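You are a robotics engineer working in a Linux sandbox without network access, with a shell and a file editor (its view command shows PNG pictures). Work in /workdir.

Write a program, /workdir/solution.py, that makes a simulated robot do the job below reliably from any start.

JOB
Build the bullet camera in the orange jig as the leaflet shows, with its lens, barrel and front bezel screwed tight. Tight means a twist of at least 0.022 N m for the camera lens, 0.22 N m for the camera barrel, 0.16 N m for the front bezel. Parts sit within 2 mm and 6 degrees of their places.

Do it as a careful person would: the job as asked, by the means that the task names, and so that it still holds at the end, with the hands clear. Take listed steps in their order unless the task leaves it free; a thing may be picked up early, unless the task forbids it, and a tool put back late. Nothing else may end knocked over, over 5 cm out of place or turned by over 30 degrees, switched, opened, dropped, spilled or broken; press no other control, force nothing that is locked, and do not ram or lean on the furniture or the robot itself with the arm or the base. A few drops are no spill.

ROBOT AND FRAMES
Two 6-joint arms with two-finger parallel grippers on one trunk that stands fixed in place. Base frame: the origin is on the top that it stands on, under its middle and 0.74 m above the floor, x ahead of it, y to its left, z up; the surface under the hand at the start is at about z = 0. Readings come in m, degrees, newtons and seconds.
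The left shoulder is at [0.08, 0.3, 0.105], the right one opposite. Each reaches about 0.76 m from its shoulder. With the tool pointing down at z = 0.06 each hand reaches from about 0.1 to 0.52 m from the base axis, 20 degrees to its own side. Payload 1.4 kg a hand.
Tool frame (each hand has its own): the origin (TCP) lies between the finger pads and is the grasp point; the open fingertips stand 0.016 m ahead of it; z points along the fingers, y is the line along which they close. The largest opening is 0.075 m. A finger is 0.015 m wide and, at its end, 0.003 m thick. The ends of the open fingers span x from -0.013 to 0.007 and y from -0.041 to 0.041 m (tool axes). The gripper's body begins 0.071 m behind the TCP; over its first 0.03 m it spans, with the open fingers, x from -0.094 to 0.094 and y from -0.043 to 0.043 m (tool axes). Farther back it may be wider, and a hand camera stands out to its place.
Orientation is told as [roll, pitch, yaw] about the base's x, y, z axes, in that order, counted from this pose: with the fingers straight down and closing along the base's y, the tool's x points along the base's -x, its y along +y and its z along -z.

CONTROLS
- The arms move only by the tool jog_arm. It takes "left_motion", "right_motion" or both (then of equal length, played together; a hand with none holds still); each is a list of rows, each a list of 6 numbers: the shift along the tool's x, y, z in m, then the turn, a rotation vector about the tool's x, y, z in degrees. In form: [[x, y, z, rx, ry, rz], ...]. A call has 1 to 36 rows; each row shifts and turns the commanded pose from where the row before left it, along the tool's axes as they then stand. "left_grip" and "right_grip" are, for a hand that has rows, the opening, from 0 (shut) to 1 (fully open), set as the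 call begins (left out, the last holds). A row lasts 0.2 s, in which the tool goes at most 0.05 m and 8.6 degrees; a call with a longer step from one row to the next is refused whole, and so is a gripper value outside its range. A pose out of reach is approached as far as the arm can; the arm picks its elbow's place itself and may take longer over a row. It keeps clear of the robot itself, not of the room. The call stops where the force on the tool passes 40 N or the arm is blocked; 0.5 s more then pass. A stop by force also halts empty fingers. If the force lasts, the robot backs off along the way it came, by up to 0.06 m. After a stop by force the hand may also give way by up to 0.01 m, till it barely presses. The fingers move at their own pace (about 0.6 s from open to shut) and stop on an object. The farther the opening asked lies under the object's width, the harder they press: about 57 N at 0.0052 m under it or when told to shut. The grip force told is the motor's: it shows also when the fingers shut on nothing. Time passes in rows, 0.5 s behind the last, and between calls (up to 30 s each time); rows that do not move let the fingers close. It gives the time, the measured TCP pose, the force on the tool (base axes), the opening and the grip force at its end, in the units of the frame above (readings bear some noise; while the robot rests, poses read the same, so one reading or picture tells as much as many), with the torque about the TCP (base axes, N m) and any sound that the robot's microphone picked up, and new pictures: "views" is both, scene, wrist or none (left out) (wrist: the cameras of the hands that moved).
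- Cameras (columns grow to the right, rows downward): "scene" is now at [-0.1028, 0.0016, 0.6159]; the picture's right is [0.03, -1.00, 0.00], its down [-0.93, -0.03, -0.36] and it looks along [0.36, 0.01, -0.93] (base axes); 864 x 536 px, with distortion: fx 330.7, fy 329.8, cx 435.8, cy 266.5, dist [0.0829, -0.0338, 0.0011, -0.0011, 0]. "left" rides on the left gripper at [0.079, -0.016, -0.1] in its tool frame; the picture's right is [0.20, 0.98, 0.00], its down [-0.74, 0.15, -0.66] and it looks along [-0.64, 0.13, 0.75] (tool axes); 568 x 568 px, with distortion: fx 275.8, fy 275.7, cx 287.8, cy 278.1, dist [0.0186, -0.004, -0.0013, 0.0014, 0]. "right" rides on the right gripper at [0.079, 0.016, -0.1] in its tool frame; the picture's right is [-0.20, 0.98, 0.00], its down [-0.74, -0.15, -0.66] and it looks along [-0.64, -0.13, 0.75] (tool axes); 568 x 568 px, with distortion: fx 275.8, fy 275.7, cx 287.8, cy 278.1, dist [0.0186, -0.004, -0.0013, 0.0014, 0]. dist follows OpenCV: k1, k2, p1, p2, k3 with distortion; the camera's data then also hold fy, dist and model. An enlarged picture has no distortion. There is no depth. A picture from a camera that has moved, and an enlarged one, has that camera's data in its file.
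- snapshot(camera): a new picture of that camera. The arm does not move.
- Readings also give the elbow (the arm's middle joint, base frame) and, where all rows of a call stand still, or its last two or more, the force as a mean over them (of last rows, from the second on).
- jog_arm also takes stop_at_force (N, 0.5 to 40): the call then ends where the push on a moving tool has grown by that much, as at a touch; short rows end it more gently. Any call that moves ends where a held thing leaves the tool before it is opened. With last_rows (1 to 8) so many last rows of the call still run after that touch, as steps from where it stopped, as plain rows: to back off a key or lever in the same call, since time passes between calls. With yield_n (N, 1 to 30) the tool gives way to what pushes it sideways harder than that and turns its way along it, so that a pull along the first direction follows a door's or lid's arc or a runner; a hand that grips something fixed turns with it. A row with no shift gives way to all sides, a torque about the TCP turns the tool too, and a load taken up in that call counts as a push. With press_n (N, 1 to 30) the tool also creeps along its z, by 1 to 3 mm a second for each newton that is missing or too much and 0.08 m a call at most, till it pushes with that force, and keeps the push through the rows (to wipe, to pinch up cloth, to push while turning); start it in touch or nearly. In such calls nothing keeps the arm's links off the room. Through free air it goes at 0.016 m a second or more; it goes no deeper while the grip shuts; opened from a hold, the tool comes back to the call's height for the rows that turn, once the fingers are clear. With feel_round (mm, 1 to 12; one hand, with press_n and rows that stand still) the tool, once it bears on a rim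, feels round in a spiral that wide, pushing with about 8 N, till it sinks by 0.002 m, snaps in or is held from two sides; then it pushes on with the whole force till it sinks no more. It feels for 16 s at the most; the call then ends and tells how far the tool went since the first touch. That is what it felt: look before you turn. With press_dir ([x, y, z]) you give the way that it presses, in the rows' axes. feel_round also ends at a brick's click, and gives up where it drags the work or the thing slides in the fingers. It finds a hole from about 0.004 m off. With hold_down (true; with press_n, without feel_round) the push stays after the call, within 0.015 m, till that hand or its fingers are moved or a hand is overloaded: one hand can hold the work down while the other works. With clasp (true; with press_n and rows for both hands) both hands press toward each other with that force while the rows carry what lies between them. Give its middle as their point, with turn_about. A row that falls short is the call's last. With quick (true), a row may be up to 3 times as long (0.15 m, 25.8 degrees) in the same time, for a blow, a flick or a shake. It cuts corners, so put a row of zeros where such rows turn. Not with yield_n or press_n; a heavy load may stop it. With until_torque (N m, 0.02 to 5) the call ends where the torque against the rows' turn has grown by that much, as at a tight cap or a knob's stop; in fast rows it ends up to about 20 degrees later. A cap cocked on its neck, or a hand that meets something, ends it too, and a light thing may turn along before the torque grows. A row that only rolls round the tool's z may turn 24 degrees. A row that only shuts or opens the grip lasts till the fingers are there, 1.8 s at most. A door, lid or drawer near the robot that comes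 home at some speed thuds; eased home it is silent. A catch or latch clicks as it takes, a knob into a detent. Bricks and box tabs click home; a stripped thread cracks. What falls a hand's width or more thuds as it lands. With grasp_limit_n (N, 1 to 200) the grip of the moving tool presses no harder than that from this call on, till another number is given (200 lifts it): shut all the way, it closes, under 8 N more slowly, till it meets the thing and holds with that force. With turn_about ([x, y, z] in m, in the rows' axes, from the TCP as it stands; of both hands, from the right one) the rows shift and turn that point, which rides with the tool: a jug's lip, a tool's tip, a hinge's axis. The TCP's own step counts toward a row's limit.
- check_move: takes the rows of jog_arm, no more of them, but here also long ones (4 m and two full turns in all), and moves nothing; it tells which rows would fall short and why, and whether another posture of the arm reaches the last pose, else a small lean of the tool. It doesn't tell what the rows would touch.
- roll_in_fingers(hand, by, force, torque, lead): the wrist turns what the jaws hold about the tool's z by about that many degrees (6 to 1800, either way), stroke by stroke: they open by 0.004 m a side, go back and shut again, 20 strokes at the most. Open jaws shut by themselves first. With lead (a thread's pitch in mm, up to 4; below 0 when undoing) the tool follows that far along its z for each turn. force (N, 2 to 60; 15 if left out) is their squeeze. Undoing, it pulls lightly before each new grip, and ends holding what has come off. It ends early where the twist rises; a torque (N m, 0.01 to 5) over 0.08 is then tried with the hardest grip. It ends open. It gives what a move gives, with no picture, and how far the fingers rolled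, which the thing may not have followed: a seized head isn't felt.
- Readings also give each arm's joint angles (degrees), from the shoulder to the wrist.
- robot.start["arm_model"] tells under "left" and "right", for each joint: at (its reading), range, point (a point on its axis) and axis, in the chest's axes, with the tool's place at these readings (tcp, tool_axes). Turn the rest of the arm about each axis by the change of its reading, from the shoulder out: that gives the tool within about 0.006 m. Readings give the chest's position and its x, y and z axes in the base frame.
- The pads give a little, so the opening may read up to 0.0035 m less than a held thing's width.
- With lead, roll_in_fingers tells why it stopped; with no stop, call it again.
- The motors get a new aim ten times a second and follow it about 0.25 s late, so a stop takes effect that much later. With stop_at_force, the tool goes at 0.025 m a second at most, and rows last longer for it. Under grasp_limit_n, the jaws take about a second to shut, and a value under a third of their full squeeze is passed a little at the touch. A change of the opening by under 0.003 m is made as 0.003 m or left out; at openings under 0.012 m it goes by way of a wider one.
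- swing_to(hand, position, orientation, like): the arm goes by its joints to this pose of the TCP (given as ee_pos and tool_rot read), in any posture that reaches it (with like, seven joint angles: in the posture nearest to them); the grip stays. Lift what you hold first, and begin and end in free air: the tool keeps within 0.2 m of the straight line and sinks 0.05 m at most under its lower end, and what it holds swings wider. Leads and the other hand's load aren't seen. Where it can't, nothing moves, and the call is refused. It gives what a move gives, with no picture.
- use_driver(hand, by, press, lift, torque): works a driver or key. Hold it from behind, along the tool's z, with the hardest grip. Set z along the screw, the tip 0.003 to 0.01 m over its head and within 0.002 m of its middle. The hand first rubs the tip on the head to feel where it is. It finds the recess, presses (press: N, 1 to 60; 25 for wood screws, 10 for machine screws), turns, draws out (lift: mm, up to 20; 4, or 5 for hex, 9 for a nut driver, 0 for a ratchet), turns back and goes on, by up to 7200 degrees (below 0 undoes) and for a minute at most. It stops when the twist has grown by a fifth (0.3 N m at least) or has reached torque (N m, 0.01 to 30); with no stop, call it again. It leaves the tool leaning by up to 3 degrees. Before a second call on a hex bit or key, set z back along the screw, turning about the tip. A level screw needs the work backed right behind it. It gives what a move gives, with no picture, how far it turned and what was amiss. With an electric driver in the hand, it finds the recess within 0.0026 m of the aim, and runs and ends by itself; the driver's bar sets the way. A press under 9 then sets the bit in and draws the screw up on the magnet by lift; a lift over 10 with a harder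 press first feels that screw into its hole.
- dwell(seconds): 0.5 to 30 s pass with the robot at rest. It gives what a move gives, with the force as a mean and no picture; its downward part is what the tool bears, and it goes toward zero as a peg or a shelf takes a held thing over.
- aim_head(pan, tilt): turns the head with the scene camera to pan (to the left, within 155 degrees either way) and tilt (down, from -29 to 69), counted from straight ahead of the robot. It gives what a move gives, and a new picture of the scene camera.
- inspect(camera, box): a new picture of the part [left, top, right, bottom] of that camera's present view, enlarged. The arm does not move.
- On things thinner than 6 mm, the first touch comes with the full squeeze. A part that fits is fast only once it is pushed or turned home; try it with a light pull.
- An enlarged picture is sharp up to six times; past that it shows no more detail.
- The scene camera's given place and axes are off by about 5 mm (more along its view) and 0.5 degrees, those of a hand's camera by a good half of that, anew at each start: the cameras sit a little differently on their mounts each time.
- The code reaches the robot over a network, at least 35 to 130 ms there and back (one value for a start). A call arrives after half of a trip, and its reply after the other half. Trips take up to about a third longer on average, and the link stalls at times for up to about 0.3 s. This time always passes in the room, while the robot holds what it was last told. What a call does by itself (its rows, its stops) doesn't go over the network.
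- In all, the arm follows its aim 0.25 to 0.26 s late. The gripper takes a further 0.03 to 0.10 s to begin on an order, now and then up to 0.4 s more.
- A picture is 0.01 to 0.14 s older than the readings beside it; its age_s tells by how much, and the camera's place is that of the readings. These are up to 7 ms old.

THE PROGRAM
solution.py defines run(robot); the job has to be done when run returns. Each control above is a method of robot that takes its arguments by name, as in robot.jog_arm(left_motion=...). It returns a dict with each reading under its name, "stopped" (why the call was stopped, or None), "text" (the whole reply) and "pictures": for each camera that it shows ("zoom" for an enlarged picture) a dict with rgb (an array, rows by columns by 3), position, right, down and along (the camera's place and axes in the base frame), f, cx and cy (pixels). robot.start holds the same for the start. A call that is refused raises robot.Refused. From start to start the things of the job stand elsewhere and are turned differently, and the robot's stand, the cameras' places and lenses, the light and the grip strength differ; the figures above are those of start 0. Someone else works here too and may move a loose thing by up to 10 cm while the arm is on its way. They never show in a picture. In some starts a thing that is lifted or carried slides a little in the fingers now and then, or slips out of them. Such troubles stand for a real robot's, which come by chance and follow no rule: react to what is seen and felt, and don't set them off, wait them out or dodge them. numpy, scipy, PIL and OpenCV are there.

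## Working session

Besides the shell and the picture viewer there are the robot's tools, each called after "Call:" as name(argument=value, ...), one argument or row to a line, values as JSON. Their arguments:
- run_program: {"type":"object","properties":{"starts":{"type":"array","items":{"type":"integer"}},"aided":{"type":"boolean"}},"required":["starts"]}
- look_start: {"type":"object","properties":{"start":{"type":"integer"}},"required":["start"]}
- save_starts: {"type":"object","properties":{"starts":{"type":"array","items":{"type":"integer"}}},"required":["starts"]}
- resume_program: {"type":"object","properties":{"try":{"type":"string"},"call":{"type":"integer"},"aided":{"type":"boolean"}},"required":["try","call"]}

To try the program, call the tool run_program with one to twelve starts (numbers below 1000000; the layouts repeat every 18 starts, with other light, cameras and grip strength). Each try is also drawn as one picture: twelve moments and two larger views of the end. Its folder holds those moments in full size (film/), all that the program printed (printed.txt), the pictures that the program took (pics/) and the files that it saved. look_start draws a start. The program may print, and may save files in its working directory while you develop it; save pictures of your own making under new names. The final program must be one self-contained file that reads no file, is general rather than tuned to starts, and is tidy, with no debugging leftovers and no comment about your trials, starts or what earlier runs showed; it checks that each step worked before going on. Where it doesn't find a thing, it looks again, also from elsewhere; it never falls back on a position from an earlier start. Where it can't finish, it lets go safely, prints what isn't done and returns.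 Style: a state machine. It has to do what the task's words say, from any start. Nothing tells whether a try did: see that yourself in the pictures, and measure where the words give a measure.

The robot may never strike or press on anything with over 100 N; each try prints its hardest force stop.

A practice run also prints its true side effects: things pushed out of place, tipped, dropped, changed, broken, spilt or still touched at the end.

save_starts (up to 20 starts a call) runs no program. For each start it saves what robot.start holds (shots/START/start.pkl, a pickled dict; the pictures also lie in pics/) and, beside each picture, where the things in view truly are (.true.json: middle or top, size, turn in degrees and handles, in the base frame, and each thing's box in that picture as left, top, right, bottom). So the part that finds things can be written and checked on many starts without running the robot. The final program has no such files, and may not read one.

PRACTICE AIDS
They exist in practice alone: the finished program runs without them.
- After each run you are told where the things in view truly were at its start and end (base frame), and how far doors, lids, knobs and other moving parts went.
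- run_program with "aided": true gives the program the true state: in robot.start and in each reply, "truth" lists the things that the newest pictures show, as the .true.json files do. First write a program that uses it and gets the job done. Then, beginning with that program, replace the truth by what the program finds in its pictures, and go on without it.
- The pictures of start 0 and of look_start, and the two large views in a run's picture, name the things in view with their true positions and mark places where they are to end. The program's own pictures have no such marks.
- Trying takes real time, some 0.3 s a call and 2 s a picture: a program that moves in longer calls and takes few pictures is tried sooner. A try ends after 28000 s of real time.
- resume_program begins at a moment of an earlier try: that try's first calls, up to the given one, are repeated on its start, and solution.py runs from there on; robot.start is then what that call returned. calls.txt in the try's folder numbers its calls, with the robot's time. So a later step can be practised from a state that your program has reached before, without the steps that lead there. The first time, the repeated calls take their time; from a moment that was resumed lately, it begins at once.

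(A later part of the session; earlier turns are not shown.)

```bash
cd /workdir; cat src/j_job.py
```

```text
class Pilot(Planner):
    """Takes the hands through the air."""

    def park(self, hand):
        goal = hand.arm.true_pose(self.parked(hand))
        if norm(hand.error(goal)) > 10:
            self.travel(hand, goal, has_way=False)

    def travel(self, hand, goal, has_way=True):
        """Takes a hand to a pose. If it has the right of way, the other hand, when empty, makes room."""
        other = self.other(hand)
        yielding = [other] if has_way and not other.load else []
        for path in islice(self.routes(hand, goal, self.obstacles(hand, *yielding)), 3):
            room = self.clearance(hand, path, other.solids(self.ARM_MARGIN))
            if yielding and (room.min() < min(25, room[0] - 1) or room[-1] < 25):
                self.park(other)
            if hand.can_follow(path):
                hand.expect_no(hand.follow(path, rest=2))
                hand.trim(0.35)
                return
            if yielding:
                self.park(other)
        hand.troubles.append(goal)
        raise NoWay(f"no free way was found for the {hand.side} hand")

    def go_and_see(self, hand, things, distance, **wishes):
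        """Takes a hand to where its camera sees the things; tells whether there was a way."""
        for pose in self.viewpoints(hand, things, distance, **wishes)[:5]:
            with suppress(NoWay):
                if norm(hand.error(pose)) > 1:
                    self.travel(hand, pose)
                return True
        return False

    def withdraw(self, hand, height):
        """Takes a hand straight up, till it is clear of this height."""
        tool = hand.pose
        rise = self.raised(hand, tool, height)[2, 3] - tool[2, 3]
        steps = lift(np.linspace(0, rise, 2 + int(rise / 10))[1:])
        return hand.glide(*(self.raised(hand, step @ tool, -np.inf) for step in steps), pace=7, rest=2)

    def scout(self, thing):
        """Seeks a thing with the hands' cameras, mostly where the head can't see; tells whether it was found."""
        scene, last_seen = self.scene, thing.pose
        solids = scene.solids(thing)
        spots = table_grid(15) + 8 * Z
        spots = spots[np.min([shape.distance(apply(inv(pose), spots)) for shape, pose in solids], axis=0) > -1]
        plain = in_sight(spots + 2 * Z, scene.head.pose[:3, 3], solids)
        chances = np.where(plain, 0.15, 1) / (1 + (norm(spots - thing.middle) / 200) ** 4)
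        for _ in range(8):
            spot = self.random.choice(spots, p=chances / chances.sum())
            hand = min(scene.hands, key=lambda hand: norm(spot - hand.arm.foot) + self.random.uniform(0, 400))
            thing.unknown.value[:] = shift(spot)
            if self.go_and_see(hand, [thing], 260):
                view = hand.camera.look(spot + 130 * np.array([X, -X, Y, -Y]))
                if scene.find(thing, hand.camera, [view], thorough=True, rival=0.5):
                    return True
                chances[view.clear(apply(inv(view.pose), spots + 2 * Z), scene.solids(thing))] *= 0.05
        thing.unknown.value[:] = last_seen
        return False


# ---------------------------------------------------------------- the job

@dataclass
class Thread:
    pitch: float
    squeeze: float  # newtons with which it is run down, so that the fingers slip when it is home
    torque: float   # N m to which it is tightened: what is asked, and a margin for the wrist's friction
    TURNS = 3


@dataclass
class Step:
    """One part's place in the camera, with the heights of its foot in the tail cap's axes."""
    kind: Kind
    guides: tuple           # what is looked at to put it there; it is centred on the first
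    entry: float            # where it first meets what is there
    release: float          # where the fingers let go
    seat: float             # where it is home
    x: float = 0
    thread: Thread = None


STEPS = (Step(CAP, (JIG,), 8, 0, 0),
         Step(RING, (CAP,), 39, 36.2, 23.2),
         Step(POWER, (CAP,), 77, 40, 39),
         Step(BRASS, (CAP, POWER), 77, 40.6, 40.6, x=-17),
         Step(BRASS, (CAP, POWER), 77, 40.6, 40.6, x=17),
         Step(SENSOR, (CAP, POWER), 77, 53, 53),
         Step(LENS, (SENSOR,), 66.6, 63.2, 60.2, thread=Thread(1, 12, 0.08)),
         Step(NYLON, (SENSOR,), 77, 63.5, 54.5, x=-17),
         Step(NYLON, (SENSOR,), 77, 63.5, 54.5, x=17),
         Step(DIODES, (SENSOR, LENS), 90, 68.3, 68.3),
         Step(HOOD, (LENS, DIODES), 90, 74, 74),
         Step(BARREL, (DIODES, CAP), 92, 31.2, 26.7, thread=Thread(1.5, 5, 0.45)),
         Step(BEZEL, (BARREL,), 92, 89.4, 84.9, thread=Thread(1.5, 5, 0.33)))
POCKET_FLOOR = 10
BUILDING_SPACE = Shape().box((18, 13), 10, 22).tube(31, 21.5, 110)


class Job:
    """The state machine. Each state is a method that gives the next state, or None at the end."""
    SETBACKS_A_STEP = 12

    def __init__(self, robot):
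        self.scene = Scene(robot)
        self.pilot = Pilot(self.scene)
        self.fitted = []
        self.setbacks = 0
        self.part = self.move = None
        self.hand = self.scene.hands[0]
        self.making_room = False
        self.turned = 0

    def run(self):
        state = self.begin
        while state:
            try:
                state = state()
            except (Setback, ValueError, cv2.error) as setback:
                print(f"Setback: {setback}.")
                self.hand.troubles.append(self.hand.pose)
                state = self.recover
            if state in (self.recover, self.set_aside):
                self.setbacks += 1
                if self.setbacks > self.SETBACKS_A_STEP:
                    state = self.finish

    # ------------------------------------------------------------ what the states share

    @property
    def step(self):
        return STEPS[len(self.fitted)]

    @property
    def guides(self):
        return [self.scene.the(kind) for kind in self.step.guides]

    @property
    def loose(self):
        return [thing for thing in self.scene.things if thing.kind.grip and not thing.fitted]

    def goal(self, height):
        """The pose of the step's part with its foot at this height of the camera."""
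        if self.step.kind is CAP:
            return self.scene.the(JIG).pose @ lift(POCKET_FLOOR + height)
        base = self.scene.the(CAP).pose
        base = base @ turn(Z, 0 if base[0, 1] > 0 else np.pi)
        centre = apply(inv(base), self.guides[0].middle)[0]
        return base @ shift([centre[0] + self.step.x, centre[1], height])

    def nearest_turn(self, goal):
        """Of the turns of the goal that are alike for the part, the one nearest to its present one."""
        twist, symmetry = yaw_of(inv(goal) @ self.part.pose), self.part.kind.symmetry
        if symmetry:
            twist = np.round(twist * symmetry / (2 * np.pi)) * 2 * np.pi / symmetry
        return goal @ turn(Z, twist)

    def holding(self, goal):
        """The tool pose that puts the held part at the goal."""
        return self.nearest_turn(goal) @ inv(self.part.unknown.value)

    def sits_at(self, lowest, highest):
        """Whether the part sits straight in its place, with its foot between these heights."""
        miss = inv(self.nearest_turn(self.goal(0))) @ self.part.pose
        return (lowest - 3 < miss[2, 3] < highest + 1.6 and norm(miss[:2, 3]) < 3
                and tilt_of(miss) < 5 * DEG and abs(yaw_of(miss)) < 6 * DEG)

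    def sits(self):
        return self.sits_at(self.step.seat, self.step.release if self.step.thread else self.step.seat)

    def is_over_its_place(self):
        return self.part.kind is self.step.kind and norm((self.part.middle - self.goal(0)[:3, 3])[:2]) < 8

    def allow_for_play(self):
        """Allows for the tail cap having shifted in its pocket, and the other fitted parts on it."""
        for part in self.fitted:
            part.unknown.loosen(spread(0.7, 0.05, 0.1, 1) if part.kind is CAP else spread(0.1, 0.05, 0.1, 0.5))

    def look_at_work(self, least=0.35):
        """Measures the part and its guides with both hands' cameras; tells whether the part was seen."""
        scene, things = self.scene, [*self.guides, self.part]
        seen = scene.look(self.hand.camera, *things, least=least)[-1]
        watcher = self.pilot.other(self.hand).camera
        if watcher.faces(self.part.middle):
            return scene.look(watcher, *things, least=least)[-1] or seen
        return scene.look(scene.head.camera, *things, wary=True)[-1] or seen

    def open_fingers(self):
        self.hand.grip(2 * (self.part.kind.grip[0] + PLAY))

    def lower(self, tool):
        """Lowers the hand in short steps to the tool pose; gives how far above it the hand was held up."""
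        hand = self.hand
        heights = np.linspace(hand.error(tool)[2], 0, 2 + int(abs(hand.error(tool)[2]) / 3.5))
        for height in heights[1:]:
            before = hand.error(tool)[2]
            stopped = hand.glide(lift(height) @ tool, pace=1.8, rest=1)
            above = hand.error(tool)[2]
            if stopped or above > max(height + 3, before - 1.5):
                break
        return hand.error(tool)[2]

    def plan(self):
        """The move that takes the part to its place, or else to where it is out of the way and handier."""
        part, step, pilot = self.part, self.step, self.pilot

        def to_its_place(start):
            return pilot.move(part, start, self.goal(step.release), step.entry + 5 - step.release)

        def aside_to(spot):
            return pilot.move(part, part.pose, spot, 10, aside=True)

        direct = None if self.making_room else to_its_place(part.pose)
        if direct or not aside_to(part.pose):
            return direct
        spots = (spot for spot in pilot.resting_places(part)
                 if tilt_of(spot) < DEG or part.kind is not step.kind or to_its_place(spot))
        return next(filter(None, map(aside_to, spots)), None)

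    # ------------------------------------------------------------ getting ready

    def begin(self):
        for hand in self.scene.hands:
            hand.follow(np.array([hand.joints, self.pilot.parked(hand)]))
        self.scene.head.aim(0, 58)
        self.scene.survey()
        return self.choose

    def calibrate(self):
        """Shows a hand's camera the fixtures from several sides, which reveals the arm's errors."""
        scene, hand = self.scene, self.hand
        jig = scene.the(JIG)
        boards = [scene.the(kind) for kind in (RIBBED_BOARD, PEG_BOARD) if scene.the(kind).found]
        board = min(boards or [jig], key=lambda thing: norm(thing.middle - hand.arm.foot))
        fingers = sightings = 0
        hand.grip(50)
        for thing, distance, swing in (jig, 270, 0), (board, 250, -50), (board, 230, 50), (jig, 210, 70), (jig, 210, -70):
            direction = apply(turn(Z, swing * DEG), unit(hand.arm.foot - thing.middle))[0] + 2 * Z
            if self.pilot.go_and_see(hand, [thing], distance, direction=direction):
                fingers += fingers < 2 and scene.look_at_fingers(hand)
                doubt = scene.belief.doubt(hand.camera.guess().inverse() @ thing.guess())
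                sightings += bool(scene.look(hand.camera, thing, margin=8 + 2 * np.sqrt(np.trace(doubt[:3, :3])))[0])
        self.pilot.park(hand)
        if sightings < 3 or not fingers:
            raise Setback(f"the {hand.side} arm could not be calibrated")
        hand.calibrated = True
        return self.choose

    def choose(self):
        """Decides what is to be done next."""
        scene = self.scene
        if len(self.fitted) == len(STEPS):
            return self.finish
        self.part = scene.the(JIG)
        if not self.part.found:
            return self.search
        for self.hand in scene.hands:
            if not self.hand.calibrated:
                return self.calibrate
        site = [(BUILDING_SPACE, self.part.pose)]
        self.part = min((part for part in self.loose if part.kind is self.step.kind),
                        key=lambda part: (not part.found, norm(part.middle - self.goal(0)[:3, 3])))
        if not self.part.found:
            return self.search
        if self.part.kind is RING and self.is_over_its_place() and not self.sits():
            return self.centre_ring
        obstacles = [part for part in self.loose
                     if part.found and part is not self.part and gap(part.shape, part.pose, site) < 1]
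        self.making_room = bool(obstacles)
        self.part = max(obstacles, key=lambda part: part.top, default=self.part)
        return self.approach

    def search(self):
        for hand in self.scene.hands:
            self.pilot.park(hand)
        self.scene.survey()
        if not self.part.found and not self.pilot.scout(self.part):
            self.part.mistaken_at.clear()
            raise Setback(f"the {self.part.kind.name} was not found")
        return self.choose

    # ------------------------------------------------------------ fetching a part

    def approach(self):
        """Brings a hand over the part and looks at it closely."""
        part, before = self.part, self.part.pose
        self.move = self.plan()
        if self.move:
            self.hand, self.making_room = self.move.hand, self.move.aside
            self.pilot.travel(self.hand, self.pilot.raised(self.hand, part.pose @ self.move.grasp, part.top + 15))
            self.open_fingers()
        else:
            self.hand = min(self.scene.hands, key=lambda hand: norm(part.middle - hand.arm.foot))
            self.pilot.go_and_see(self.hand, [part], 180)
            for other in self.loose:
                if other.found and 0 < norm(other.middle - part.middle) < 80 and self.hand.camera.faces(other.middle):
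                    self.scene.examine(self.hand.camera, other)
        if not self.scene.examine(self.hand.camera, part):
            raise Setback(f"the {part.kind.name} is not where it was")
        if part.kind is self.step.kind and self.sits():
            return self.seated
        if norm(np.diff(apply(np.array([before, part.pose]), part.shape.skin), axis=0)).max() > 6:
            raise Setback(f"the {part.kind.name} lies otherwise than it seemed to")
        if not self.move:
            raise Setback(f"there is no way to take the {part.kind.name}")
        descent = np.linspace(self.hand.aimed_joints, self.hand.joints_for(part.pose @ self.move.grasp), 5)
        if not self.hand.can_follow(descent):
            raise Setback(f"the {self.hand.side} arm does not get down to the {part.kind.name}")
        return self.grasp

    def grasp(self):
        scene, hand, part = self.scene, self.hand, self.part
        hand.settle(self.pilot.raised(hand, part.pose @ self.move.grasp, part.top + 5), 1)
        if not scene.look(hand.camera, part)[0]:
            raise Setback(f"the {part.kind.name} has moved")
        tool = part.pose @ self.move.grasp
        hand.glide(lift(min(15, hand.error(tool)[2])) @ tool, pace=5)
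        if self.lower(tool) > 3:
            raise Setback(f"the fingers did not get round the {part.kind.name}")
        hand.settle(tool, 0.7, 2)
        hand.grip(0, part.kind.squeeze)
        if not hand.grips(part):
            raise Setback(f"the fingers missed the {part.kind.name}")
        scene.take_in_hand(hand, part)
        return self.lift

    def lift(self):
        hand, part = self.hand, self.part
        rises = np.arange(22, 80, 5)
        free = gap(part.shape, lift(rises) @ part.pose, self.scene.solids(part, *self.scene.hands)) > 6
        hand.expect_no(self.pilot.withdraw(hand, part.pose[2, 3] + rises[free.argmax()]))
        if not self.scene.look(hand.camera, part, least=0.35, any_turn=True)[0] or not hand.grips(part):
            raise Setback(f"the {part.kind.name} is not in the fingers as it should be")
        return self.set_aside if self.making_room else self.carry

    def set_aside(self):
        """Puts the held part on the table."""
        hand, part, pilot = self.hand, self.part, self.pilot
        tool = pilot.putting_down(hand, [self.move.goal] if self.move.aside else [])
        pilot.travel(hand, pilot.raised(hand, tool, 12))
        self.lower(tool)
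        self.open_fingers()
        hand.load = None
        part.pass_to(None, spread(1, 2, 2, 2))
        pilot.withdraw(hand, part.top + 15)
        self.scene.examine(hand.camera, part)
        print(f"The {part.kind.name} was set aside.")
        return self.choose

    # ------------------------------------------------------------ fitting a part

    def carry(self):
        """Brings the part over its place, and the other hand's camera beside it."""
        hand, part, step, pilot = self.hand, self.part, self.step, self.pilot
        tool = self.move.goal @ inv(part.unknown.value)
        if not pilot.can_place(hand, tool, step.entry + 3 - step.release):
            return self.set_aside
        pilot.travel(hand, pilot.raised(hand, tool, max(thing.top for thing in self.fitted + self.guides) + 8))
        self.scene.look(hand.camera, *self.guides, part, least=0.35)
        hand.expect_no(hand.glide(self.holding(self.goal(step.entry + 4)), pace=5))
        pilot.go_and_see(pilot.other(hand), [self.guides[0], part], 250,
                         avoid=hand.camera.guess().pose[:3, 3] - part.middle)
        return self.insert

    def insert(self):
        """Lowers the part to its place; where it is held up, it is lifted, measured and tried again."""
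        hand, part, step = self.hand, self.part, self.step
        press = 1 if step.thread or step.release == step.seat else 0
        for attempt in range(5):
            aside = shift(apply(turn(Z, 2.4 * attempt), 0.7 * max(0, attempt - 1) * X)[0])
            if not self.look_at_work():
                raise Setback(f"the {part.kind.name} is not seen in the fingers")
            hand.settle(aside @ self.holding(self.goal(step.entry + 1.5)), 0.8)
            self.scene.look(hand.camera, *self.guides, part, least=0.35)
            hand.settle(aside @ self.holding(self.goal(step.entry + 1.5)))
            short = self.lower(aside @ self.holding(self.goal(step.release - press)))
            if short < (3 if step.thread else 3.7 + press) or not hand.grips(part):
                return self.let_go
            hand.glide(self.holding(self.goal(step.entry + 3)), pace=3, rest=1)
            self.allow_for_play()
            part.loosen(spread(0.3, 1, 2, 0.5))
        raise Setback(f"the {part.kind.name} does not go on")

    def let_go(self):
        hand, part, step = self.hand, self.part, self.step
        self.open_fingers()
        hand.load = None
        fall = 0 if step.thread else (inv(self.goal(step.seat)) @ part.pose)[2, 3]
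        part.pass_to(self.fitted[0] if self.fitted else self.guides[0], spread(0.7, 2 + abs(fall) / 3, 1.5, 1.5))
        part.unknown.value[:] = lift(-fall) @ part.unknown.value
        return self.check

    def centre_ring(self):
        """Frees a ring that hangs on the tail cap's neck, by a light pinch of the shoulder under it."""
        ring, cap, pilot = self.part, self.fitted[0], self.pilot

        def merit(choice):
            tools = lift([0, 15]) @ cap.pose @ choice[1]
            return min(*choice[0].arm.slack(tools), 2 * DEG) + abs(tools[0, :3, 1] @ ring.pose[:3, 2]) / 10

        hand, hold = max(product(self.scene.hands, lift(4) @ grasps(CAP)[:, :3, 0].reshape(-1, 4, 4)), key=merit)
        self.hand = hand
        pilot.travel(hand, pilot.raised(hand, cap.pose @ hold, cap.top + 8))
        hand.grip(hand.WIDEST)
        self.scene.look(hand.camera, cap, ring)
        hand.expect_no(hand.glide(lift(15) @ cap.pose @ hold, pace=5))
        if self.lower(cap.pose @ hold) < 3:
            hand.grip(0, 6)
            hand.grip(hand.WIDEST)
            ring.put(lift(self.step.seat), spread(1, 3, 6, 1), cap)
        return self.check

    def check(self):
        """Lifts the hand off, and makes sure that the part sits; if it is not seen, also from elsewhere."""
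        hand, part, pilot = self.hand, self.part, self.pilot
        self.allow_for_play()
        pilot.withdraw(hand, max(thing.top for thing in self.fitted + [part]) + 20)
        seen = self.look_at_work(least=0.5)
        if not seen and pilot.go_and_see(pilot.other(hand), [part], 220):
            seen = self.look_at_work(least=0.45)
        if not seen or not self.sits():
            raise Setback(f"the {part.kind.name} does not sit in its place")
        return self.seated

    def seated(self):
        if self.step.thread and not (self.part.tight and self.sits_at(self.step.seat, self.step.seat)):
            return self.reach_for_thread
        print(f"The {self.part.kind.name} is {'tight' if self.step.thread else 'in place'}.")
        self.part.fitted = True
        self.fitted.append(self.part)
        self.setbacks = 0
        for hand in self.scene.hands:
            hand.troubles.clear()
        return self.choose

    # ------------------------------------------------------------ screwing

    def arc(self, hand):
        """The longest row of upright tool poses, clockwise round the part, that a hand can pass through."""
        part = self.part
        axis = shift(part.middle) @ shift(-self.goal(0)[:3, 3]) @ self.goal(-part.shape.middle[2])
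        tools = axis @ grasps(part.kind)[0, 0, 0] @ turn(Z, np.arange(0, 360, 5) * DEG)
        free = hand.arm.slack(lift([[0], [4]]) @ tools).min(0) > DEG
        order = np.roll(np.arange(len(tools)), -free.argmin())
        row = max(np.split(order, np.flatnonzero(~free[order])), key=len)[1:]
        return tools[row[max(0, len(row) - 41) // 2:][:41]]

    def reach_for_thread(self):
        """Puts the open fingers of the better placed hand round the part."""
        part, pilot = self.part, self.pilot
        self.hand = hand = max(self.scene.hands, key=lambda hand: len(self.arc(hand)) + 3 * (hand is self.hand))
        if len(self.arc(hand)) < 6:
            raise Setback(f"no hand can turn the {part.kind.name}")
        pilot.park(pilot.other(hand))
        pilot.travel(hand, pilot.raised(hand, max(self.arc(hand), key=hand.arm.slack), part.top + 12))
        self.open_fingers()
        if not self.scene.look(hand.camera, *self.guides, part)[-1] or not self.sits():
            raise Setback(f"the {part.kind.name} has left its place")
        tool = min(self.arc(hand), key=lambda tool: abs(yaw_of(inv(hand.pose) @ tool)))
        hand.settle(pilot.raised(hand, tool, part.top + 4), 1)
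        hand.expect_no(hand.glide(pilot.raised(hand, lift(8) @ tool, 0), tool, pace=4, rest=1))
        part.tight, self.turned = False, 0
        return self.run_down

    def swing_back(self):
        """Turns the open hand back to the start of its arc, and gives the arc."""
        hand, arc = self.hand, self.arc(self.hand)
        way = hand.joints_for(arc[::-1])
        way = way[way[:, 5] <= max(hand.joints[5], way[-1, 5])]
        hand.expect_no(hand.follow(np.vstack([hand.aimed_joints, way]), pace=8, rest=1))
        hand.settle(arc[0], 0.7, 2)
        return arc

    def grip_to_turn(self, force):
        self.hand.grip(0, force)
        if not self.hand.grips(self.part):
            raise Setback(f"the fingers missed the {self.part.kind.name}")

    def run_down(self):
        """One stroke with a light grip, which ends early if the thread gets stiff."""
        hand, part, thread = self.hand, self.part, self.step.thread
        arc = self.swing_back()
        self.grip_to_turn(thread.squeeze)
        way = hand.joints_for(lift(-np.linspace(0, 1.2, len(arc))) @ arc)
        stiff = hand.follow(np.vstack([hand.aimed_joints, way]), pace=8, rest=1, until_torque=min(0.08, thread.torque * 0.6))
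        if not hand.grips(part):
            raise Setback(f"the {part.kind.name} has left the fingers")
        turns = (yaw_of(inv(arc[0]) @ hand.pose) + 0.1) % (2 * np.pi) / (2 * np.pi)
        self.turned += turns
        part.unknown.value[2, 3] = max(self.step.seat, part.unknown.value[2, 3] - thread.pitch * turns)
        self.open_fingers()
        return self.tighten if stiff or self.turned > thread.TURNS + 0.2 else self.run_down

    def tighten(self):
        """Turns on in small steps with a firm grip, bearing down, till the wrist feels the torque twice."""
        hand, part, thread = self.hand, self.part, self.step.thread
        start = self.swing_back()[0]
        twists = []
        for angle in np.arange(1, 21) * 2 * DEG:
            if len(twists) == 3:
                self.grip_to_turn(30 if thread.torque > 0.2 else 20)
            hand.expect_no(hand.glide(lift(-1.5 * (len(twists) >= 3)) @ start @ turn(Z, angle), rest=2))
            twists.append(hand.reading("wrist_torque")[2])
            felt = np.array(twists[3:]) - np.mean(twists[:3])
            part.tight = len(felt) > 1 and felt[-2:].min() > thread.torque
            if part.tight or len(felt) > 6 and felt[-3:].mean() < 0.4 * thread.torque:
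                break
        self.open_fingers()
        self.turned += 0.25
        if part.tight:
            part.loosen(spread(0.3, 1.5, 0.5, 0))
            return self.check
        if self.turned > 3 * thread.TURNS:
            raise Setback(f"the {part.kind.name} does not get tight")
        return self.run_down

    # ------------------------------------------------------------ trouble, and the end

    def recover(self):
        """Sorts out what the hand holds, and takes up the work again."""
        hand, part = self.hand, self.part
        self.allow_for_play()
        with suppress(Setback):
            self.pilot.park(self.pilot.other(hand))
        if hand.load:
            hand.grip(0, part.kind.squeeze)
            if hand.grips(part):
                part.loosen(spread(1, 2, 4, 1))
                self.making_room |= self.setbacks % 3 == 0
                return self.lift
            if self.fitted and self.is_over_its_place() and not self.making_room:
                return self.let_go
            hand.load = None
            part.lose()
        hand.grip(hand.opening + 2 * PLAY * (hand.reading("grip_force") > 1))
        self.pilot.withdraw(hand, 125)
        hand.trim(0.8)
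        return self.choose

    def finish(self):
        """Puts down what is held, takes the hands clear and reports."""
        if self.hand.load:
            with suppress(Setback):
                self.pilot.withdraw(self.hand, 125)
                self.set_aside()
        for hand in self.hand, self.pilot.other(self.hand):
            with suppress(Setback):
                hand.grip(hand.opening + 2 * PLAY)
                self.pilot.park(hand)
        undone = [step.kind.name for step in STEPS[len(self.fitted):]]
        print(f"Not done: {', '.join(undone)}." if undone else "The camera is built.")


def run(robot):
    Job(robot).run()
```

```bash
cd /workdir; cat src/h_scene.py src/i_plan.py
```

```text
# ---------------------------------------------------------------- what is where

class Scene:
    """The things on the table and the robot among them, kept up to date by looking."""
    # Large and distinct things are sought first, so that they can't be taken for the small ones.
    KINDS = (LEAFLET, JIG, RIBBED_BOARD, PEG_BOARD, BARREL, CAP, RING, DIODES, BEZEL, POWER, SENSOR,
             HOOD, LENS, BRASS, BRASS, NYLON, NYLON)

    def __init__(self, robot):
        self.link, self.belief = Link(robot), Belief()
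        self.head = Head(self.link, self.belief)
        self.hands = [Hand(self.link, self.belief, side) for side in ARM_FEET]
        self.things = [Thing(self.belief, kind) for kind in self.KINDS]

    def the(self, kind):
        return next(thing for thing in self.things if thing.kind is kind)

    def solids(self, *without, margin=0):
        """The (shape, pose) of everything known but these things and hands, with a margin round the arms."""
        return ([TRUNK] + [solid for hand in self.hands if hand not in without for solid in hand.solids(margin)]
                + [(thing.shape, thing.pose) for thing in self.things if thing.found and thing not in without])

    def _measure(self, view, shape, predict, others, reach=0, turns=()):
        """Fits a shape near its predicted pose in the camera's axes, also turned by so many degrees.

        Gives the fit and its noise.
        """
        guess = predict()
        doubt = self.belief.doubt(guess)
        reach = max(reach, 3 * np.sqrt(np.trace(doubt[:3, :3])))
        loose = 9 * doubt + spread(1, 1, 1, 1)

        def better(fit, starts):
            fits = [fit] + [view.match(shape, start, loose, others) for start in starts]
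            return max(fits, key=lambda rival: rival.score * min(1, 4 * rival.share_seen) + 0.02 * (rival is fit))

        fit = better(view.match(shape, guess.pose, loose, others),
                     [pose for _, pose in view.slide(shape, guess.pose, min(reach, 60), count=2)])
        if fit.score < 0.5 and doubt[3, 3] > (3 * DEG) ** 2:
            leans = turn(np.vstack([Shape.ring(lean * DEG, 0, count=8) for lean in (12, 24, 36)]))
            starts = [view.slide(shape, pose, min(reach, 60))[0]
                      for pose in guess.pose @ shift(shape.middle) @ leans @ shift(-shape.middle)]
            fit = better(fit, [pose for _, pose in sorted(starts, key=lambda start: -start[0])[:3]])
        if turns and doubt[5, 5] > (0.8 * DEG) ** 2:
            fit = better(fit, fit.pose @ turn(Z, np.array(turns) * DEG))
        eye = inv(fit.pose)[:3, 3]
        noise = 4 * inv(fit.information + inv(spread(100, 100, 300, 300)))
        noise[:3, :3] += (np.outer(eye, eye) * (0.002 + 0.25 / shape.radius) ** 2
                          + np.eye(3) * (0.1 ** 2 + eye @ eye * 3e-4 ** 2))
        about_middle = adjoint(shift(shape.middle))
        return fit, noise + about_middle @ spread(0, 0, 0.2 + 8 / shape.radius, 0.2) @ about_middle.T

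    def sight(self, camera, view, thing, least=0.45, reach=0, wary=False, any_turn=False):
        """Measures a thing in a view. Gives its score: 0 if it is not there, None if it is out of sight.

        Unless wary, a good fit far from the expected pose is taken for a loose thing having moved.
        """
        def predict():
            return camera.guess().inverse() @ thing.guess()

        view.pose = camera.guess().pose
        others = self.solids(thing)
        points, _, _, lengths = view.outline(thing.shape, predict().pose)
        if lengths[view.clear(apply(predict().pose, points), others)].sum() < 0.2:
            return None
        turns = []
        if thing.kind.grip and thing.kind.symmetry and not thing.fitted:
            turns = [-9, -6, -3, 3, 6, 9, *range(12, any_turn * 360 // thing.kind.symmetry - 6, 6)]
        fit, noise = self._measure(view, thing.shape, predict, others, reach, turns)
        if fit.score < least or fit.share_seen < 0.15:
            return 0
        surprise = self.belief.surprise(predict(), fit.pose, noise)
        if surprise < (8 if thing.fitted and not wary else 5.5):
            noise *= max(1, surprise / 2.5) ** 2
        elif wary or thing.fitted or thing.kind is JIG or fit.score < least + 0.1:
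            return 0
        else:
            thing.unknown.value[:] = thing.unknown.value @ turn(Z, yaw_of(inv(predict().pose) @ fit.pose))
            thing.loosen(spread(5, 3, 5, 10) if thing.kind.grip else spread(5, 0, 0, 3))
        self.belief.observe(predict, fit.pose, noise)
        return fit.score

    def look(self, camera, *things, margin=8, **options):
        """Takes one picture of the things and measures them; gives their scores."""
        points = np.vstack([apply(thing.pose, thing.shape.skin) for thing in things])
        view = camera.look(np.vstack([points + margin * way for way in (X, -X, Y, -Y)]))
        return [self.sight(camera, view, thing, **options) for thing in things]

    def look_at_fingers(self, hand):
        """Measures where a hand's camera sits, by the outlines of its own fingers."""
        shape = finger_shape(hand.opening)

        def predict():
            return hand.camera.mount.guess().inverse()

        view = hand.camera.look(apply(hand.pose, 1.2 * shape.skin))
        fit, noise = self._measure(view, shape, predict, ())
        if fit.score > 0.8 and self.belief.surprise(predict(), fit.pose, noise) < 5:
            self.belief.observe(predict, fit.pose, noise)
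            return True
        return False

    def examine(self, camera, part):
        """Looks closely at a loose part, and round it if it is not as expected; tells whether it was seen."""
        part.loosen(spread(2, 2, 1, 2))
        score = self.look(camera, part, margin=12, reach=10, any_turn=True)[0] or 0
        if score < 0.65:
            around = camera.look(part.middle + (part.shape.radius + 90) * np.array([X, -X, Y, -Y]))
            if not self.find(part, camera, [around], rival=score) and not score:
                part.lose()
                part.mistaken_at.append(part.middle)
                return False
        self.rest(part)
        return True

    def rest(self, part):
        """Takes a part to rest on what is just under it, and to stand upright if it nearly does."""
        pose, sure = part.pose, inv(spread(1000, 1000, 1000, 1000))
        upright = shift(part.middle) @ turn(Z, yaw_of(pose)) @ shift(-part.shape.middle)
        level = spread(1000, 1000, 0.15, 1000)
        if tilt_of(pose) < 5 * DEG and self.belief.surprise(part.guess(), upright, level) < 4:
            pose, sure = upright, inv(level)
        poses = lift(np.arange(3, -4, -0.1)) @ pose
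        contact = (gap(part.shape, poses, self.solids(part, *self.hands) + [TABLE]) < 0.05).argmax()
        if contact:
            pose = poses[contact]
            sure[:3, :3] += np.outer(pose[2, :3], pose[2, :3]) / 0.4 ** 2
        self.belief.observe(part.guess, pose, inv(sure))

    def take_in_hand(self, hand, part):
        """Takes in that the pads hold a part by its middle, with its axis in their plane."""
        part.pass_to(hand, spread(0.7, 0.4, 1, 1))
        hand.load = part
        if not part.kind.wall:
            held = part.unknown.value @ lift(part.kind.grip[1])
            point = self.belief.certain(inv(part.unknown.value) @ shift(held[:3, 3]))
            centred = shift(held[:3, 3] * [1, 0, 1]) @ turn(np.cross(held[:3, 2], -held[1, 2] * Y))
            across = np.r_[0, 0, 0, np.cross(held[:3, 2], Y)]
            sure = np.diag([1e-4, 1 / 0.2 ** 2, 1e-4, 1, 1, 1]) + np.outer(across, across) / (0.7 * DEG) ** 2
            self.belief.observe(lambda: part.unknown.guess() @ point, centred, inv(sure))

    def tiles(self):
        """Pictures from the head that cover the work area."""
        return [self.head.camera.look(np.array([[x, y - 250, 0], [x, y + 250, 0]]))
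                for x in (130, 400) for y in (-340, 0, 310)]

    def find(self, thing, camera, views, thorough=False, rival=0):
        """Seeks a thing in the views and looks closely at the likeliest spots; tells whether it was found."""
        kind, solids = thing.kind, self.solids(thing, margin=-15)
        best = 0, None, None
        parts = [(Shape().hull(other.shape.skin), other.pose) for other in self.things
                 if other.found and other.kind.grip and other is not thing and other.shape.radius > 0.9 * kind.shape.radius]

        def on_a_part(view, place):
            eye = view.pose[:3, 3]
            return not in_sight(np.array([2 * place - eye]), eye, parts)[0]

        def is_new(view, place):
            twins = [other.middle for other in self.things if other.found and other.kind is kind and other is not thing]
            sight = unit(place - view.pose[:3, 3])
            return all(norm(np.cross(sight, place - known)) > 7 for known in twins + thing.mistaken_at)

        spots = (spot for spot in propose(views, kind, solids, thorough)
                 if is_new(*spot) and (thorough or not on_a_part(*spot)))
        for view, place in islice(spots, 8 if thorough else 3):
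            if kind is not LEAFLET:
                view = camera.look(place + (thing.shape.radius + 12) * np.array([X, -X, Y, -Y]))
            score, pose = identify(view, kind, place, solids)
            if not score or not is_new(view, apply(pose, thing.shape.middle)[0]):
                continue
            score *= 0.65 if on_a_part(view, place) else 1
            best = max(best, (score, pose, view), key=lambda hit: hit[0])
            if score > 0.6:
                break
        score, pose, view = best
        if score < max(0.45 if thorough else 0.55, rival + 0.03):
            return False
        if not kind.grip or tilt_of(pose) < 4 * DEG:
            pose = shift(pose[:3, 3]) @ turn(Z, yaw_of(pose))
        rested = rest_along_sight(view, thing.shape, pose, solids if kind.grip else ())
        thing.put(pose if rested is None else rested, spread(8, 2.5, 4, 5) if kind.grip else spread(10, 0.1, 0.05, 3))
        self.sight(camera, view, thing, least=0.35)
        return True

    def survey(self):
        """Checks from the head that the loose things are where they were, and seeks those that aren't."""
        camera, tiles = self.head.camera, self.tiles()
        for thing in self.things:
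            if thing.found and not thing.carrier and thing.kind not in (JIG, LEAFLET):
                thing.found = self.look(camera, thing)[0] != 0
        overview = None
        for thing in self.things:
            if not thing.found:
                if not thing.kind.grip:
                    overview = overview or [camera.look(np.array([[100, -450, 0], [100, 450, 0], [700, 0, 260]]))]
                views = tiles if thing.kind.grip else overview
                self.find(thing, camera, views) or self.find(thing, camera, views, thorough=True)


# ---------------------------------------------------------------- planning

AZIMUTHS = np.arange(0, 360, 15) * DEG
PITCHES = np.r_[0, np.outer([7, 14, 22, 30, 40, 48, 56, 61, 75, 90, 105, 130], [1, -1]).ravel()] * DEG
OFFSETS = np.array([[0, 0, 0], [0, 0, -1.5], [0, 0, -3], [0, 0, -4.5], [-2.5, 0, 0], [3.5, 0, 0]])
PLAY = 4  # between a part and each open finger


@cache
def grasps(kind):
    """The tool poses, in a part's axes, that hold it: by azimuth, pitch and offset."""
    _, height, past = kind.grip
    return (turn(Z, AZIMUTHS)[:, None, None] @ shift([0, kind.wall, height]) @ turn(Y, np.pi + PITCHES)[:, None]
            @ shift(OFFSETS + (past - FINGERTIP) * Z))


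@cache
def weakness(kind):
    """What speaks against each pitch and offset because little of the pads bears on the part."""
    x, z = (axis.ravel() for axis in np.meshgrid(np.arange(-17, 7, 0.5), np.arange(0, FINGERTIP, 0.25)))
    inside = np.clip(np.min([FINGERTIP - z, 7 - x, 0.75 * (x + 17.6) - 0.66 * z], axis=0) / 3, 0, 1)
    pad = np.c_[x, np.full(x.size, kind.grip[0] - 0.7), z]
    contact = (kind.shape.distance(apply(grasps(kind)[0], pad)) < 0) @ inside
    share = np.minimum(contact / contact[0, 0], 1)
    return np.where(share > 0.3, 3 * (1 - share) + norm(OFFSETS) / 3, np.inf)


@dataclass
class Move:
    """How a part gets from where it is to a goal."""
    cost: float
    hand: Hand
    grasp: np.ndarray
    goal: np.ndarray
    aside: bool = False  # whether the goal is a resting place


class Planner:
    """Chooses grasps, viewpoints and ways that keep the arms clear of everything known."""
    PARKED = np.array([80, 18, 72, 78, 0, 0]) * DEG
    ARM_MARGIN = 10  # The robot keeps its arms apart by their readings, which are off by about this much.

    def __init__(self, scene):
        self.scene = scene
        self.random = np.random.default_rng(0)

    def other(self, hand):
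        return next(other for other in self.scene.hands if other is not hand)

    def parked(self, hand):
        return self.PARKED * [hand.outward, 1, 1, 1, 1, 1]

    def obstacles(self, hand, *without):
        return self.scene.solids(hand, hand.load, *without, margin=self.ARM_MARGIN) + [TABLE]

    def clearance(self, hand, joints, solids=None):
        """The room around a hand, its load and its forearm at each set of joint angles."""
        solids = solids or self.obstacles(hand)
        poses = hand.arm.true_pose(joints)
        bodies = [(hand.shape, poses)] + hand.arm.links(joints)[1:]
        if hand.load:
            bodies.append((hand.load.shape, poses @ hand.load.unknown.value))
        return np.min([gap(hand.shape, hand.arm.read_pose(joints), FOOT_BOXES),
                       *(gap(shape, where, solids) for shape, where in bodies)], axis=0)

    @staticmethod
    def raised(hand, pose, height):
        """The pose, with the fingertips and their load at least that high, leaning as far as the arm needs."""
        lowest = apply(pose, hand.shape.skin)[:, 2].min()
        if hand.load:
            lowest = min(lowest, apply(pose @ hand.load.unknown.value, hand.load.shape.skin)[:, 2].min())
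        pose = lift(max(0.0, height - lowest)) @ pose
        angles = np.array(sorted(range(69, -30, -3), key=abs)) * DEG
        leans = turned(pose, unit(np.cross(pose[:3, 3] - hand.arm.foot, Z)), angles)
        return leans[np.minimum(hand.arm.slack(leans), DEG).argmax()]

    def lack(self, hand, path, solids):
        """How much room is lacking at each point of a path; near its ends it needs no more than they have."""
        room = self.clearance(hand, path, solids)
        places = hand.arm.true_pose(path)[:, :3, 3]
        needed = [room[at] - 1 + 0.15 * np.maximum(norm(places - places[at]) - 30, 0) for at in (0, -1)]
        return np.maximum(0, np.minimum(18, np.minimum(*needed)) - room)

    def bend(self, hand, path, lack, solids):
        """Bends a path away from the solids where it lacks most room; gives the new path and its lack."""
        for _ in range(16):
            at, last = lack.argmax(), len(path) - 1
            if not lack[at]:
                break
            along = unit(path[at + 1] - path[at - 1])
            swerves = self.random.normal(0, 6 * DEG, (50, 6)) @ (np.eye(6) - np.outer(along, along))
            swerves = swerves[hand.arm.joint_slack(path[at] + swerves) > 0]
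            if len(swerves):
                room = np.minimum(self.clearance(hand, path[at] + swerves, solids), 24)
                bulge = np.interp(range(last + 1), np.clip([at - 15, at, at + 15], 0, last), [0, 1, 0])
                bent = hand.arm.path_through(path + np.outer(bulge, swerves[(room - 10 * norm(swerves)).argmax()]))
                path, lack = min((path, lack), (bent, self.lack(hand, bent, solids)), key=lambda way: norm(way[1]))
        return path, lack

    def routes(self, hand, goal, solids):
        """Yields paths of joint angles that lead a hand to the goal pose, over and round the solids."""
        low = [0] if norm(hand.error(goal)[:2]) < 50 else [40] if hand.load else []
        drafts, narrow = [], []
        for height in low + [85, 120, 160]:
            vias = [hand.joints_for(self.raised(hand, pose, height)) for pose in (hand.pose, goal)]
            corners = np.array([hand.aimed_joints, *vias, hand.joints_for(goal)])
            if np.isfinite(corners).all():
                path = hand.arm.path_through(corners)
                lack = self.lack(hand, path, solids)
                if lack.any():
                    drafts.append((path, lack))
                else:
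                    yield path
        for draft in sorted(drafts, key=lambda way: norm(way[1])):
            path, lack = self.bend(hand, *draft, solids)
            if lack.max() < 3:
                yield path
            elif lack.max() < 8:
                narrow.append(path)
        yield from narrow

    def viewpoints(self, hand, things, distance, direction=None, avoid=None):
        """Tool poses from which the hand's camera sees the things well, the best first.

        It looks from about that distance, from the given direction, or across the direction to avoid.
        """
        count = 6000
        middle = np.mean([thing.middle for thing in things], 0)
        yaw, pitch, roll = (self.random.uniform(-1, 1, (count, 3)) * [180, 45, 20] * DEG).T
        poses = turn(Z, yaw) @ turn(Y, np.pi + pitch) @ turn(X, roll)
        sight = unit(np.c_[self.random.uniform([-0.5, -0.7], [0.5, 0.1], (count, 2)), np.ones(count)])
        sight = sight * distance * self.random.uniform(0.9, 1.7, (count, 1))
        poses[:, :3, 3] = middle - apply(poses @ hand.camera.mount.value, sight[:, None])[:, 0]
        poses = poses[(hand.arm.slack(poses) > 5 * DEG) & (poses[:, 2, 3] > 75)]
        poses = np.concatenate([[hand.pose], poses])
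        eyes = (poses @ hand.camera.mount.value)[:, :3, 3]
        cost = norm(eyes - middle) / distance + 0.1 * norm(hand.joints_for(poses) - hand.joints)
        if direction is not None:
            cost += 2 * norm(unit(eyes - middle) - unit(direction))
        if avoid is not None:
            cost += 1.5 * (unit(eyes - middle) @ unit(avoid)) ** 2
            cost[0] -= 0.3
        order = np.argsort(cost)[:1200]
        order = order[self.clearance(hand, hand.joints_for(poses[order])) > 28][:40]
        for thing in things:
            solids, pose = self.scene.solids(hand, thing), thing.pose
            for index in order:
                points = apply(pose, thing.shape.outline(apply(inv(pose), eyes[index])[0])[0])
                seen = in_sight(points, eyes[index], solids + [(hand.shape, poses[index])])
                cost[index] += 3 * (1 - seen.mean()) / len(things)
        return poses[order[cost[order].argsort()]]

    @staticmethod
    def _strain(hand, tools, rise):
        """What speaks against each tool pose, from which the hand has to rise so far, for the arm."""
        slack = np.minimum(hand.arm.slack(tools), hand.arm.slack(lift(rise) @ tools)) / DEG
        lean = (np.pi - tilt_of(tools)) / DEG
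        cost = lean / 15 + 3 / np.clip(slack, 2, 12) + 0.3 * hand.arm.joints_for(tools)[..., 5] ** 2
        for trouble in hand.troubles:
            cost += 5 * np.exp(-(((tools - trouble) / [1, 1, 1, 100]) ** 2).sum((-2, -1)))
        return np.where((slack > 1) & (lean < 62), cost, np.inf)

    def _crowding(self, hand, kind, tools, solids):
        """What speaks against each tool pose for lack of room, with the fingers open and shut."""
        joints, other = hand.arm.joints_for(tools), self.other(hand)
        opened, shut = (hand_shape(round(2 * (kind.grip[0] + play))) for play in (PLAY, 0))
        robot = FOOT_BOXES + other.arm.links(self.parked(other))
        room = np.min([gap(opened, tools, solids), gap(shut, tools, solids),
                       gap(opened, hand.arm.read_pose(joints), robot) - 6,
                       *(gap(shape, frames, solids) - 5 for shape, frames in hand.arm.links(joints)[1:])], axis=0)
        return np.where(room > 0.7, 6 / np.clip(room, 0.7, 8) - 0.75, np.inf)

    def can_place(self, hand, tool, rise):
        """Whether a hand has the reach and the room to bring its load down to this tool pose."""
        solids = self.scene.solids(hand.load, *self.scene.hands) + [TABLE]
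        return hand.arm.slack(lift([0, rise]) @ tool).min() > -0.5 * DEG and gap(hand.shape, tool, solids) > -1

    def move(self, part, start, goal, rise, aside=False):
        """The best Move of a part from start to the goal, which it has to come down to by rise; None if there is none."""
        solids = self.scene.solids(part, *self.scene.hands) + [TABLE]
        holds, count = grasps(part.kind), len(AZIMUTHS)
        twists = np.arange(0, count, 1 if aside else count // (part.kind.symmetry or count))
        ends = (np.arange(count) + twists[:, None]) % count
        uphill = turn(Z, 0 if part.kind.symmetry else np.arctan2(start[2, 1], start[2, 0]))
        best = Move(np.inf, None, None, None)
        for hand in self.scene.hands:
            tools = np.array([start @ uphill @ holds, goal @ holds])
            costs = np.array([self._strain(hand, *end) for end in zip(tools, (25, rise))]) + weakness(part.kind) / 2
            unchecked = np.isfinite(costs)
            while True:
                totals = costs[0] + costs[1][ends]
                twist, *hold = np.unravel_index(np.argsort(totals, None)[:40], totals.shape)
                chosen = np.zeros_like(unchecked)
                chosen[0][tuple(hold)] = chosen[1][ends[twist, hold[0]], hold[1], hold[2]] = True
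                chosen &= unchecked
                if totals.min() >= best.cost or not chosen.any():
                    break
                costs[chosen] += self._crowding(hand, part.kind, tools[chosen], solids)
                unchecked &= ~chosen
            if totals.min() < best.cost:
                best = Move(totals.min(), hand, uphill @ holds[tuple(hold)][0],
                            goal @ turn(Z, AZIMUTHS[twists[twist[0]]]) @ inv(uphill), aside)
        return best if best.hand else None

    def resting_places(self, part):
        """Yields poses on the bare table with room for a part and a hand: standing, or else lying."""
        spots = table_grid(15)
        feet = np.where(spots[:, 1:2] > 0, ARM_FEET["left"], ARM_FEET["right"])
        space = Shape().tube(part.shape.radius + 25, 0, 120, rims=(0, 0))
        room = gap(space, shift(spots), self.scene.solids(part, *self.scene.hands))
        cost = np.where(room > 0, norm(spots - part.middle) + abs(spots[:, 1]) - 8 * room, np.inf)
        handiest = [np.argsort(cost + 3 * abs(norm(spots - feet) - reach))[rank]
                    for reach, rank in ((280, 0), (200, 0), (360, 0), (280, 20), (170, 10))]
        yield from shift(spots[handiest])
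        for swing, spot in product((60, -60, 0, 100, -100, 150, -150) if part.kind.may_lie else (), handiest):
            topple = turn(np.cross(Z, unit(feet[spot] - spots[spot])), np.pi / 2) @ shift(-part.shape.middle)
            yield shift(spots[spot] + part.kind.grip[0] * Z) @ turn(Z, swing * DEG) @ topple

    def putting_down(self, hand, planned):
        """The tool pose that puts a hand's load on the table, in one of the planned poses if it can."""
        for place in chain(planned, self.resting_places(hand.load)):
            tools = place @ turn(Z, AZIMUTHS) @ inv(hand.load.unknown.value)
            cost = self._strain(hand, tools, 10)
            for tool in tools[cost.argsort()[:np.isfinite(cost).sum()]]:
                clear = self.raised(hand, tool, 0)
                if clear[2, 3] < tool[2, 3] + 8 and self.can_place(hand, clear, 10):
                    return clear
        raise NoWay(f"there is no place to put the {hand.load.kind.name} down")
```

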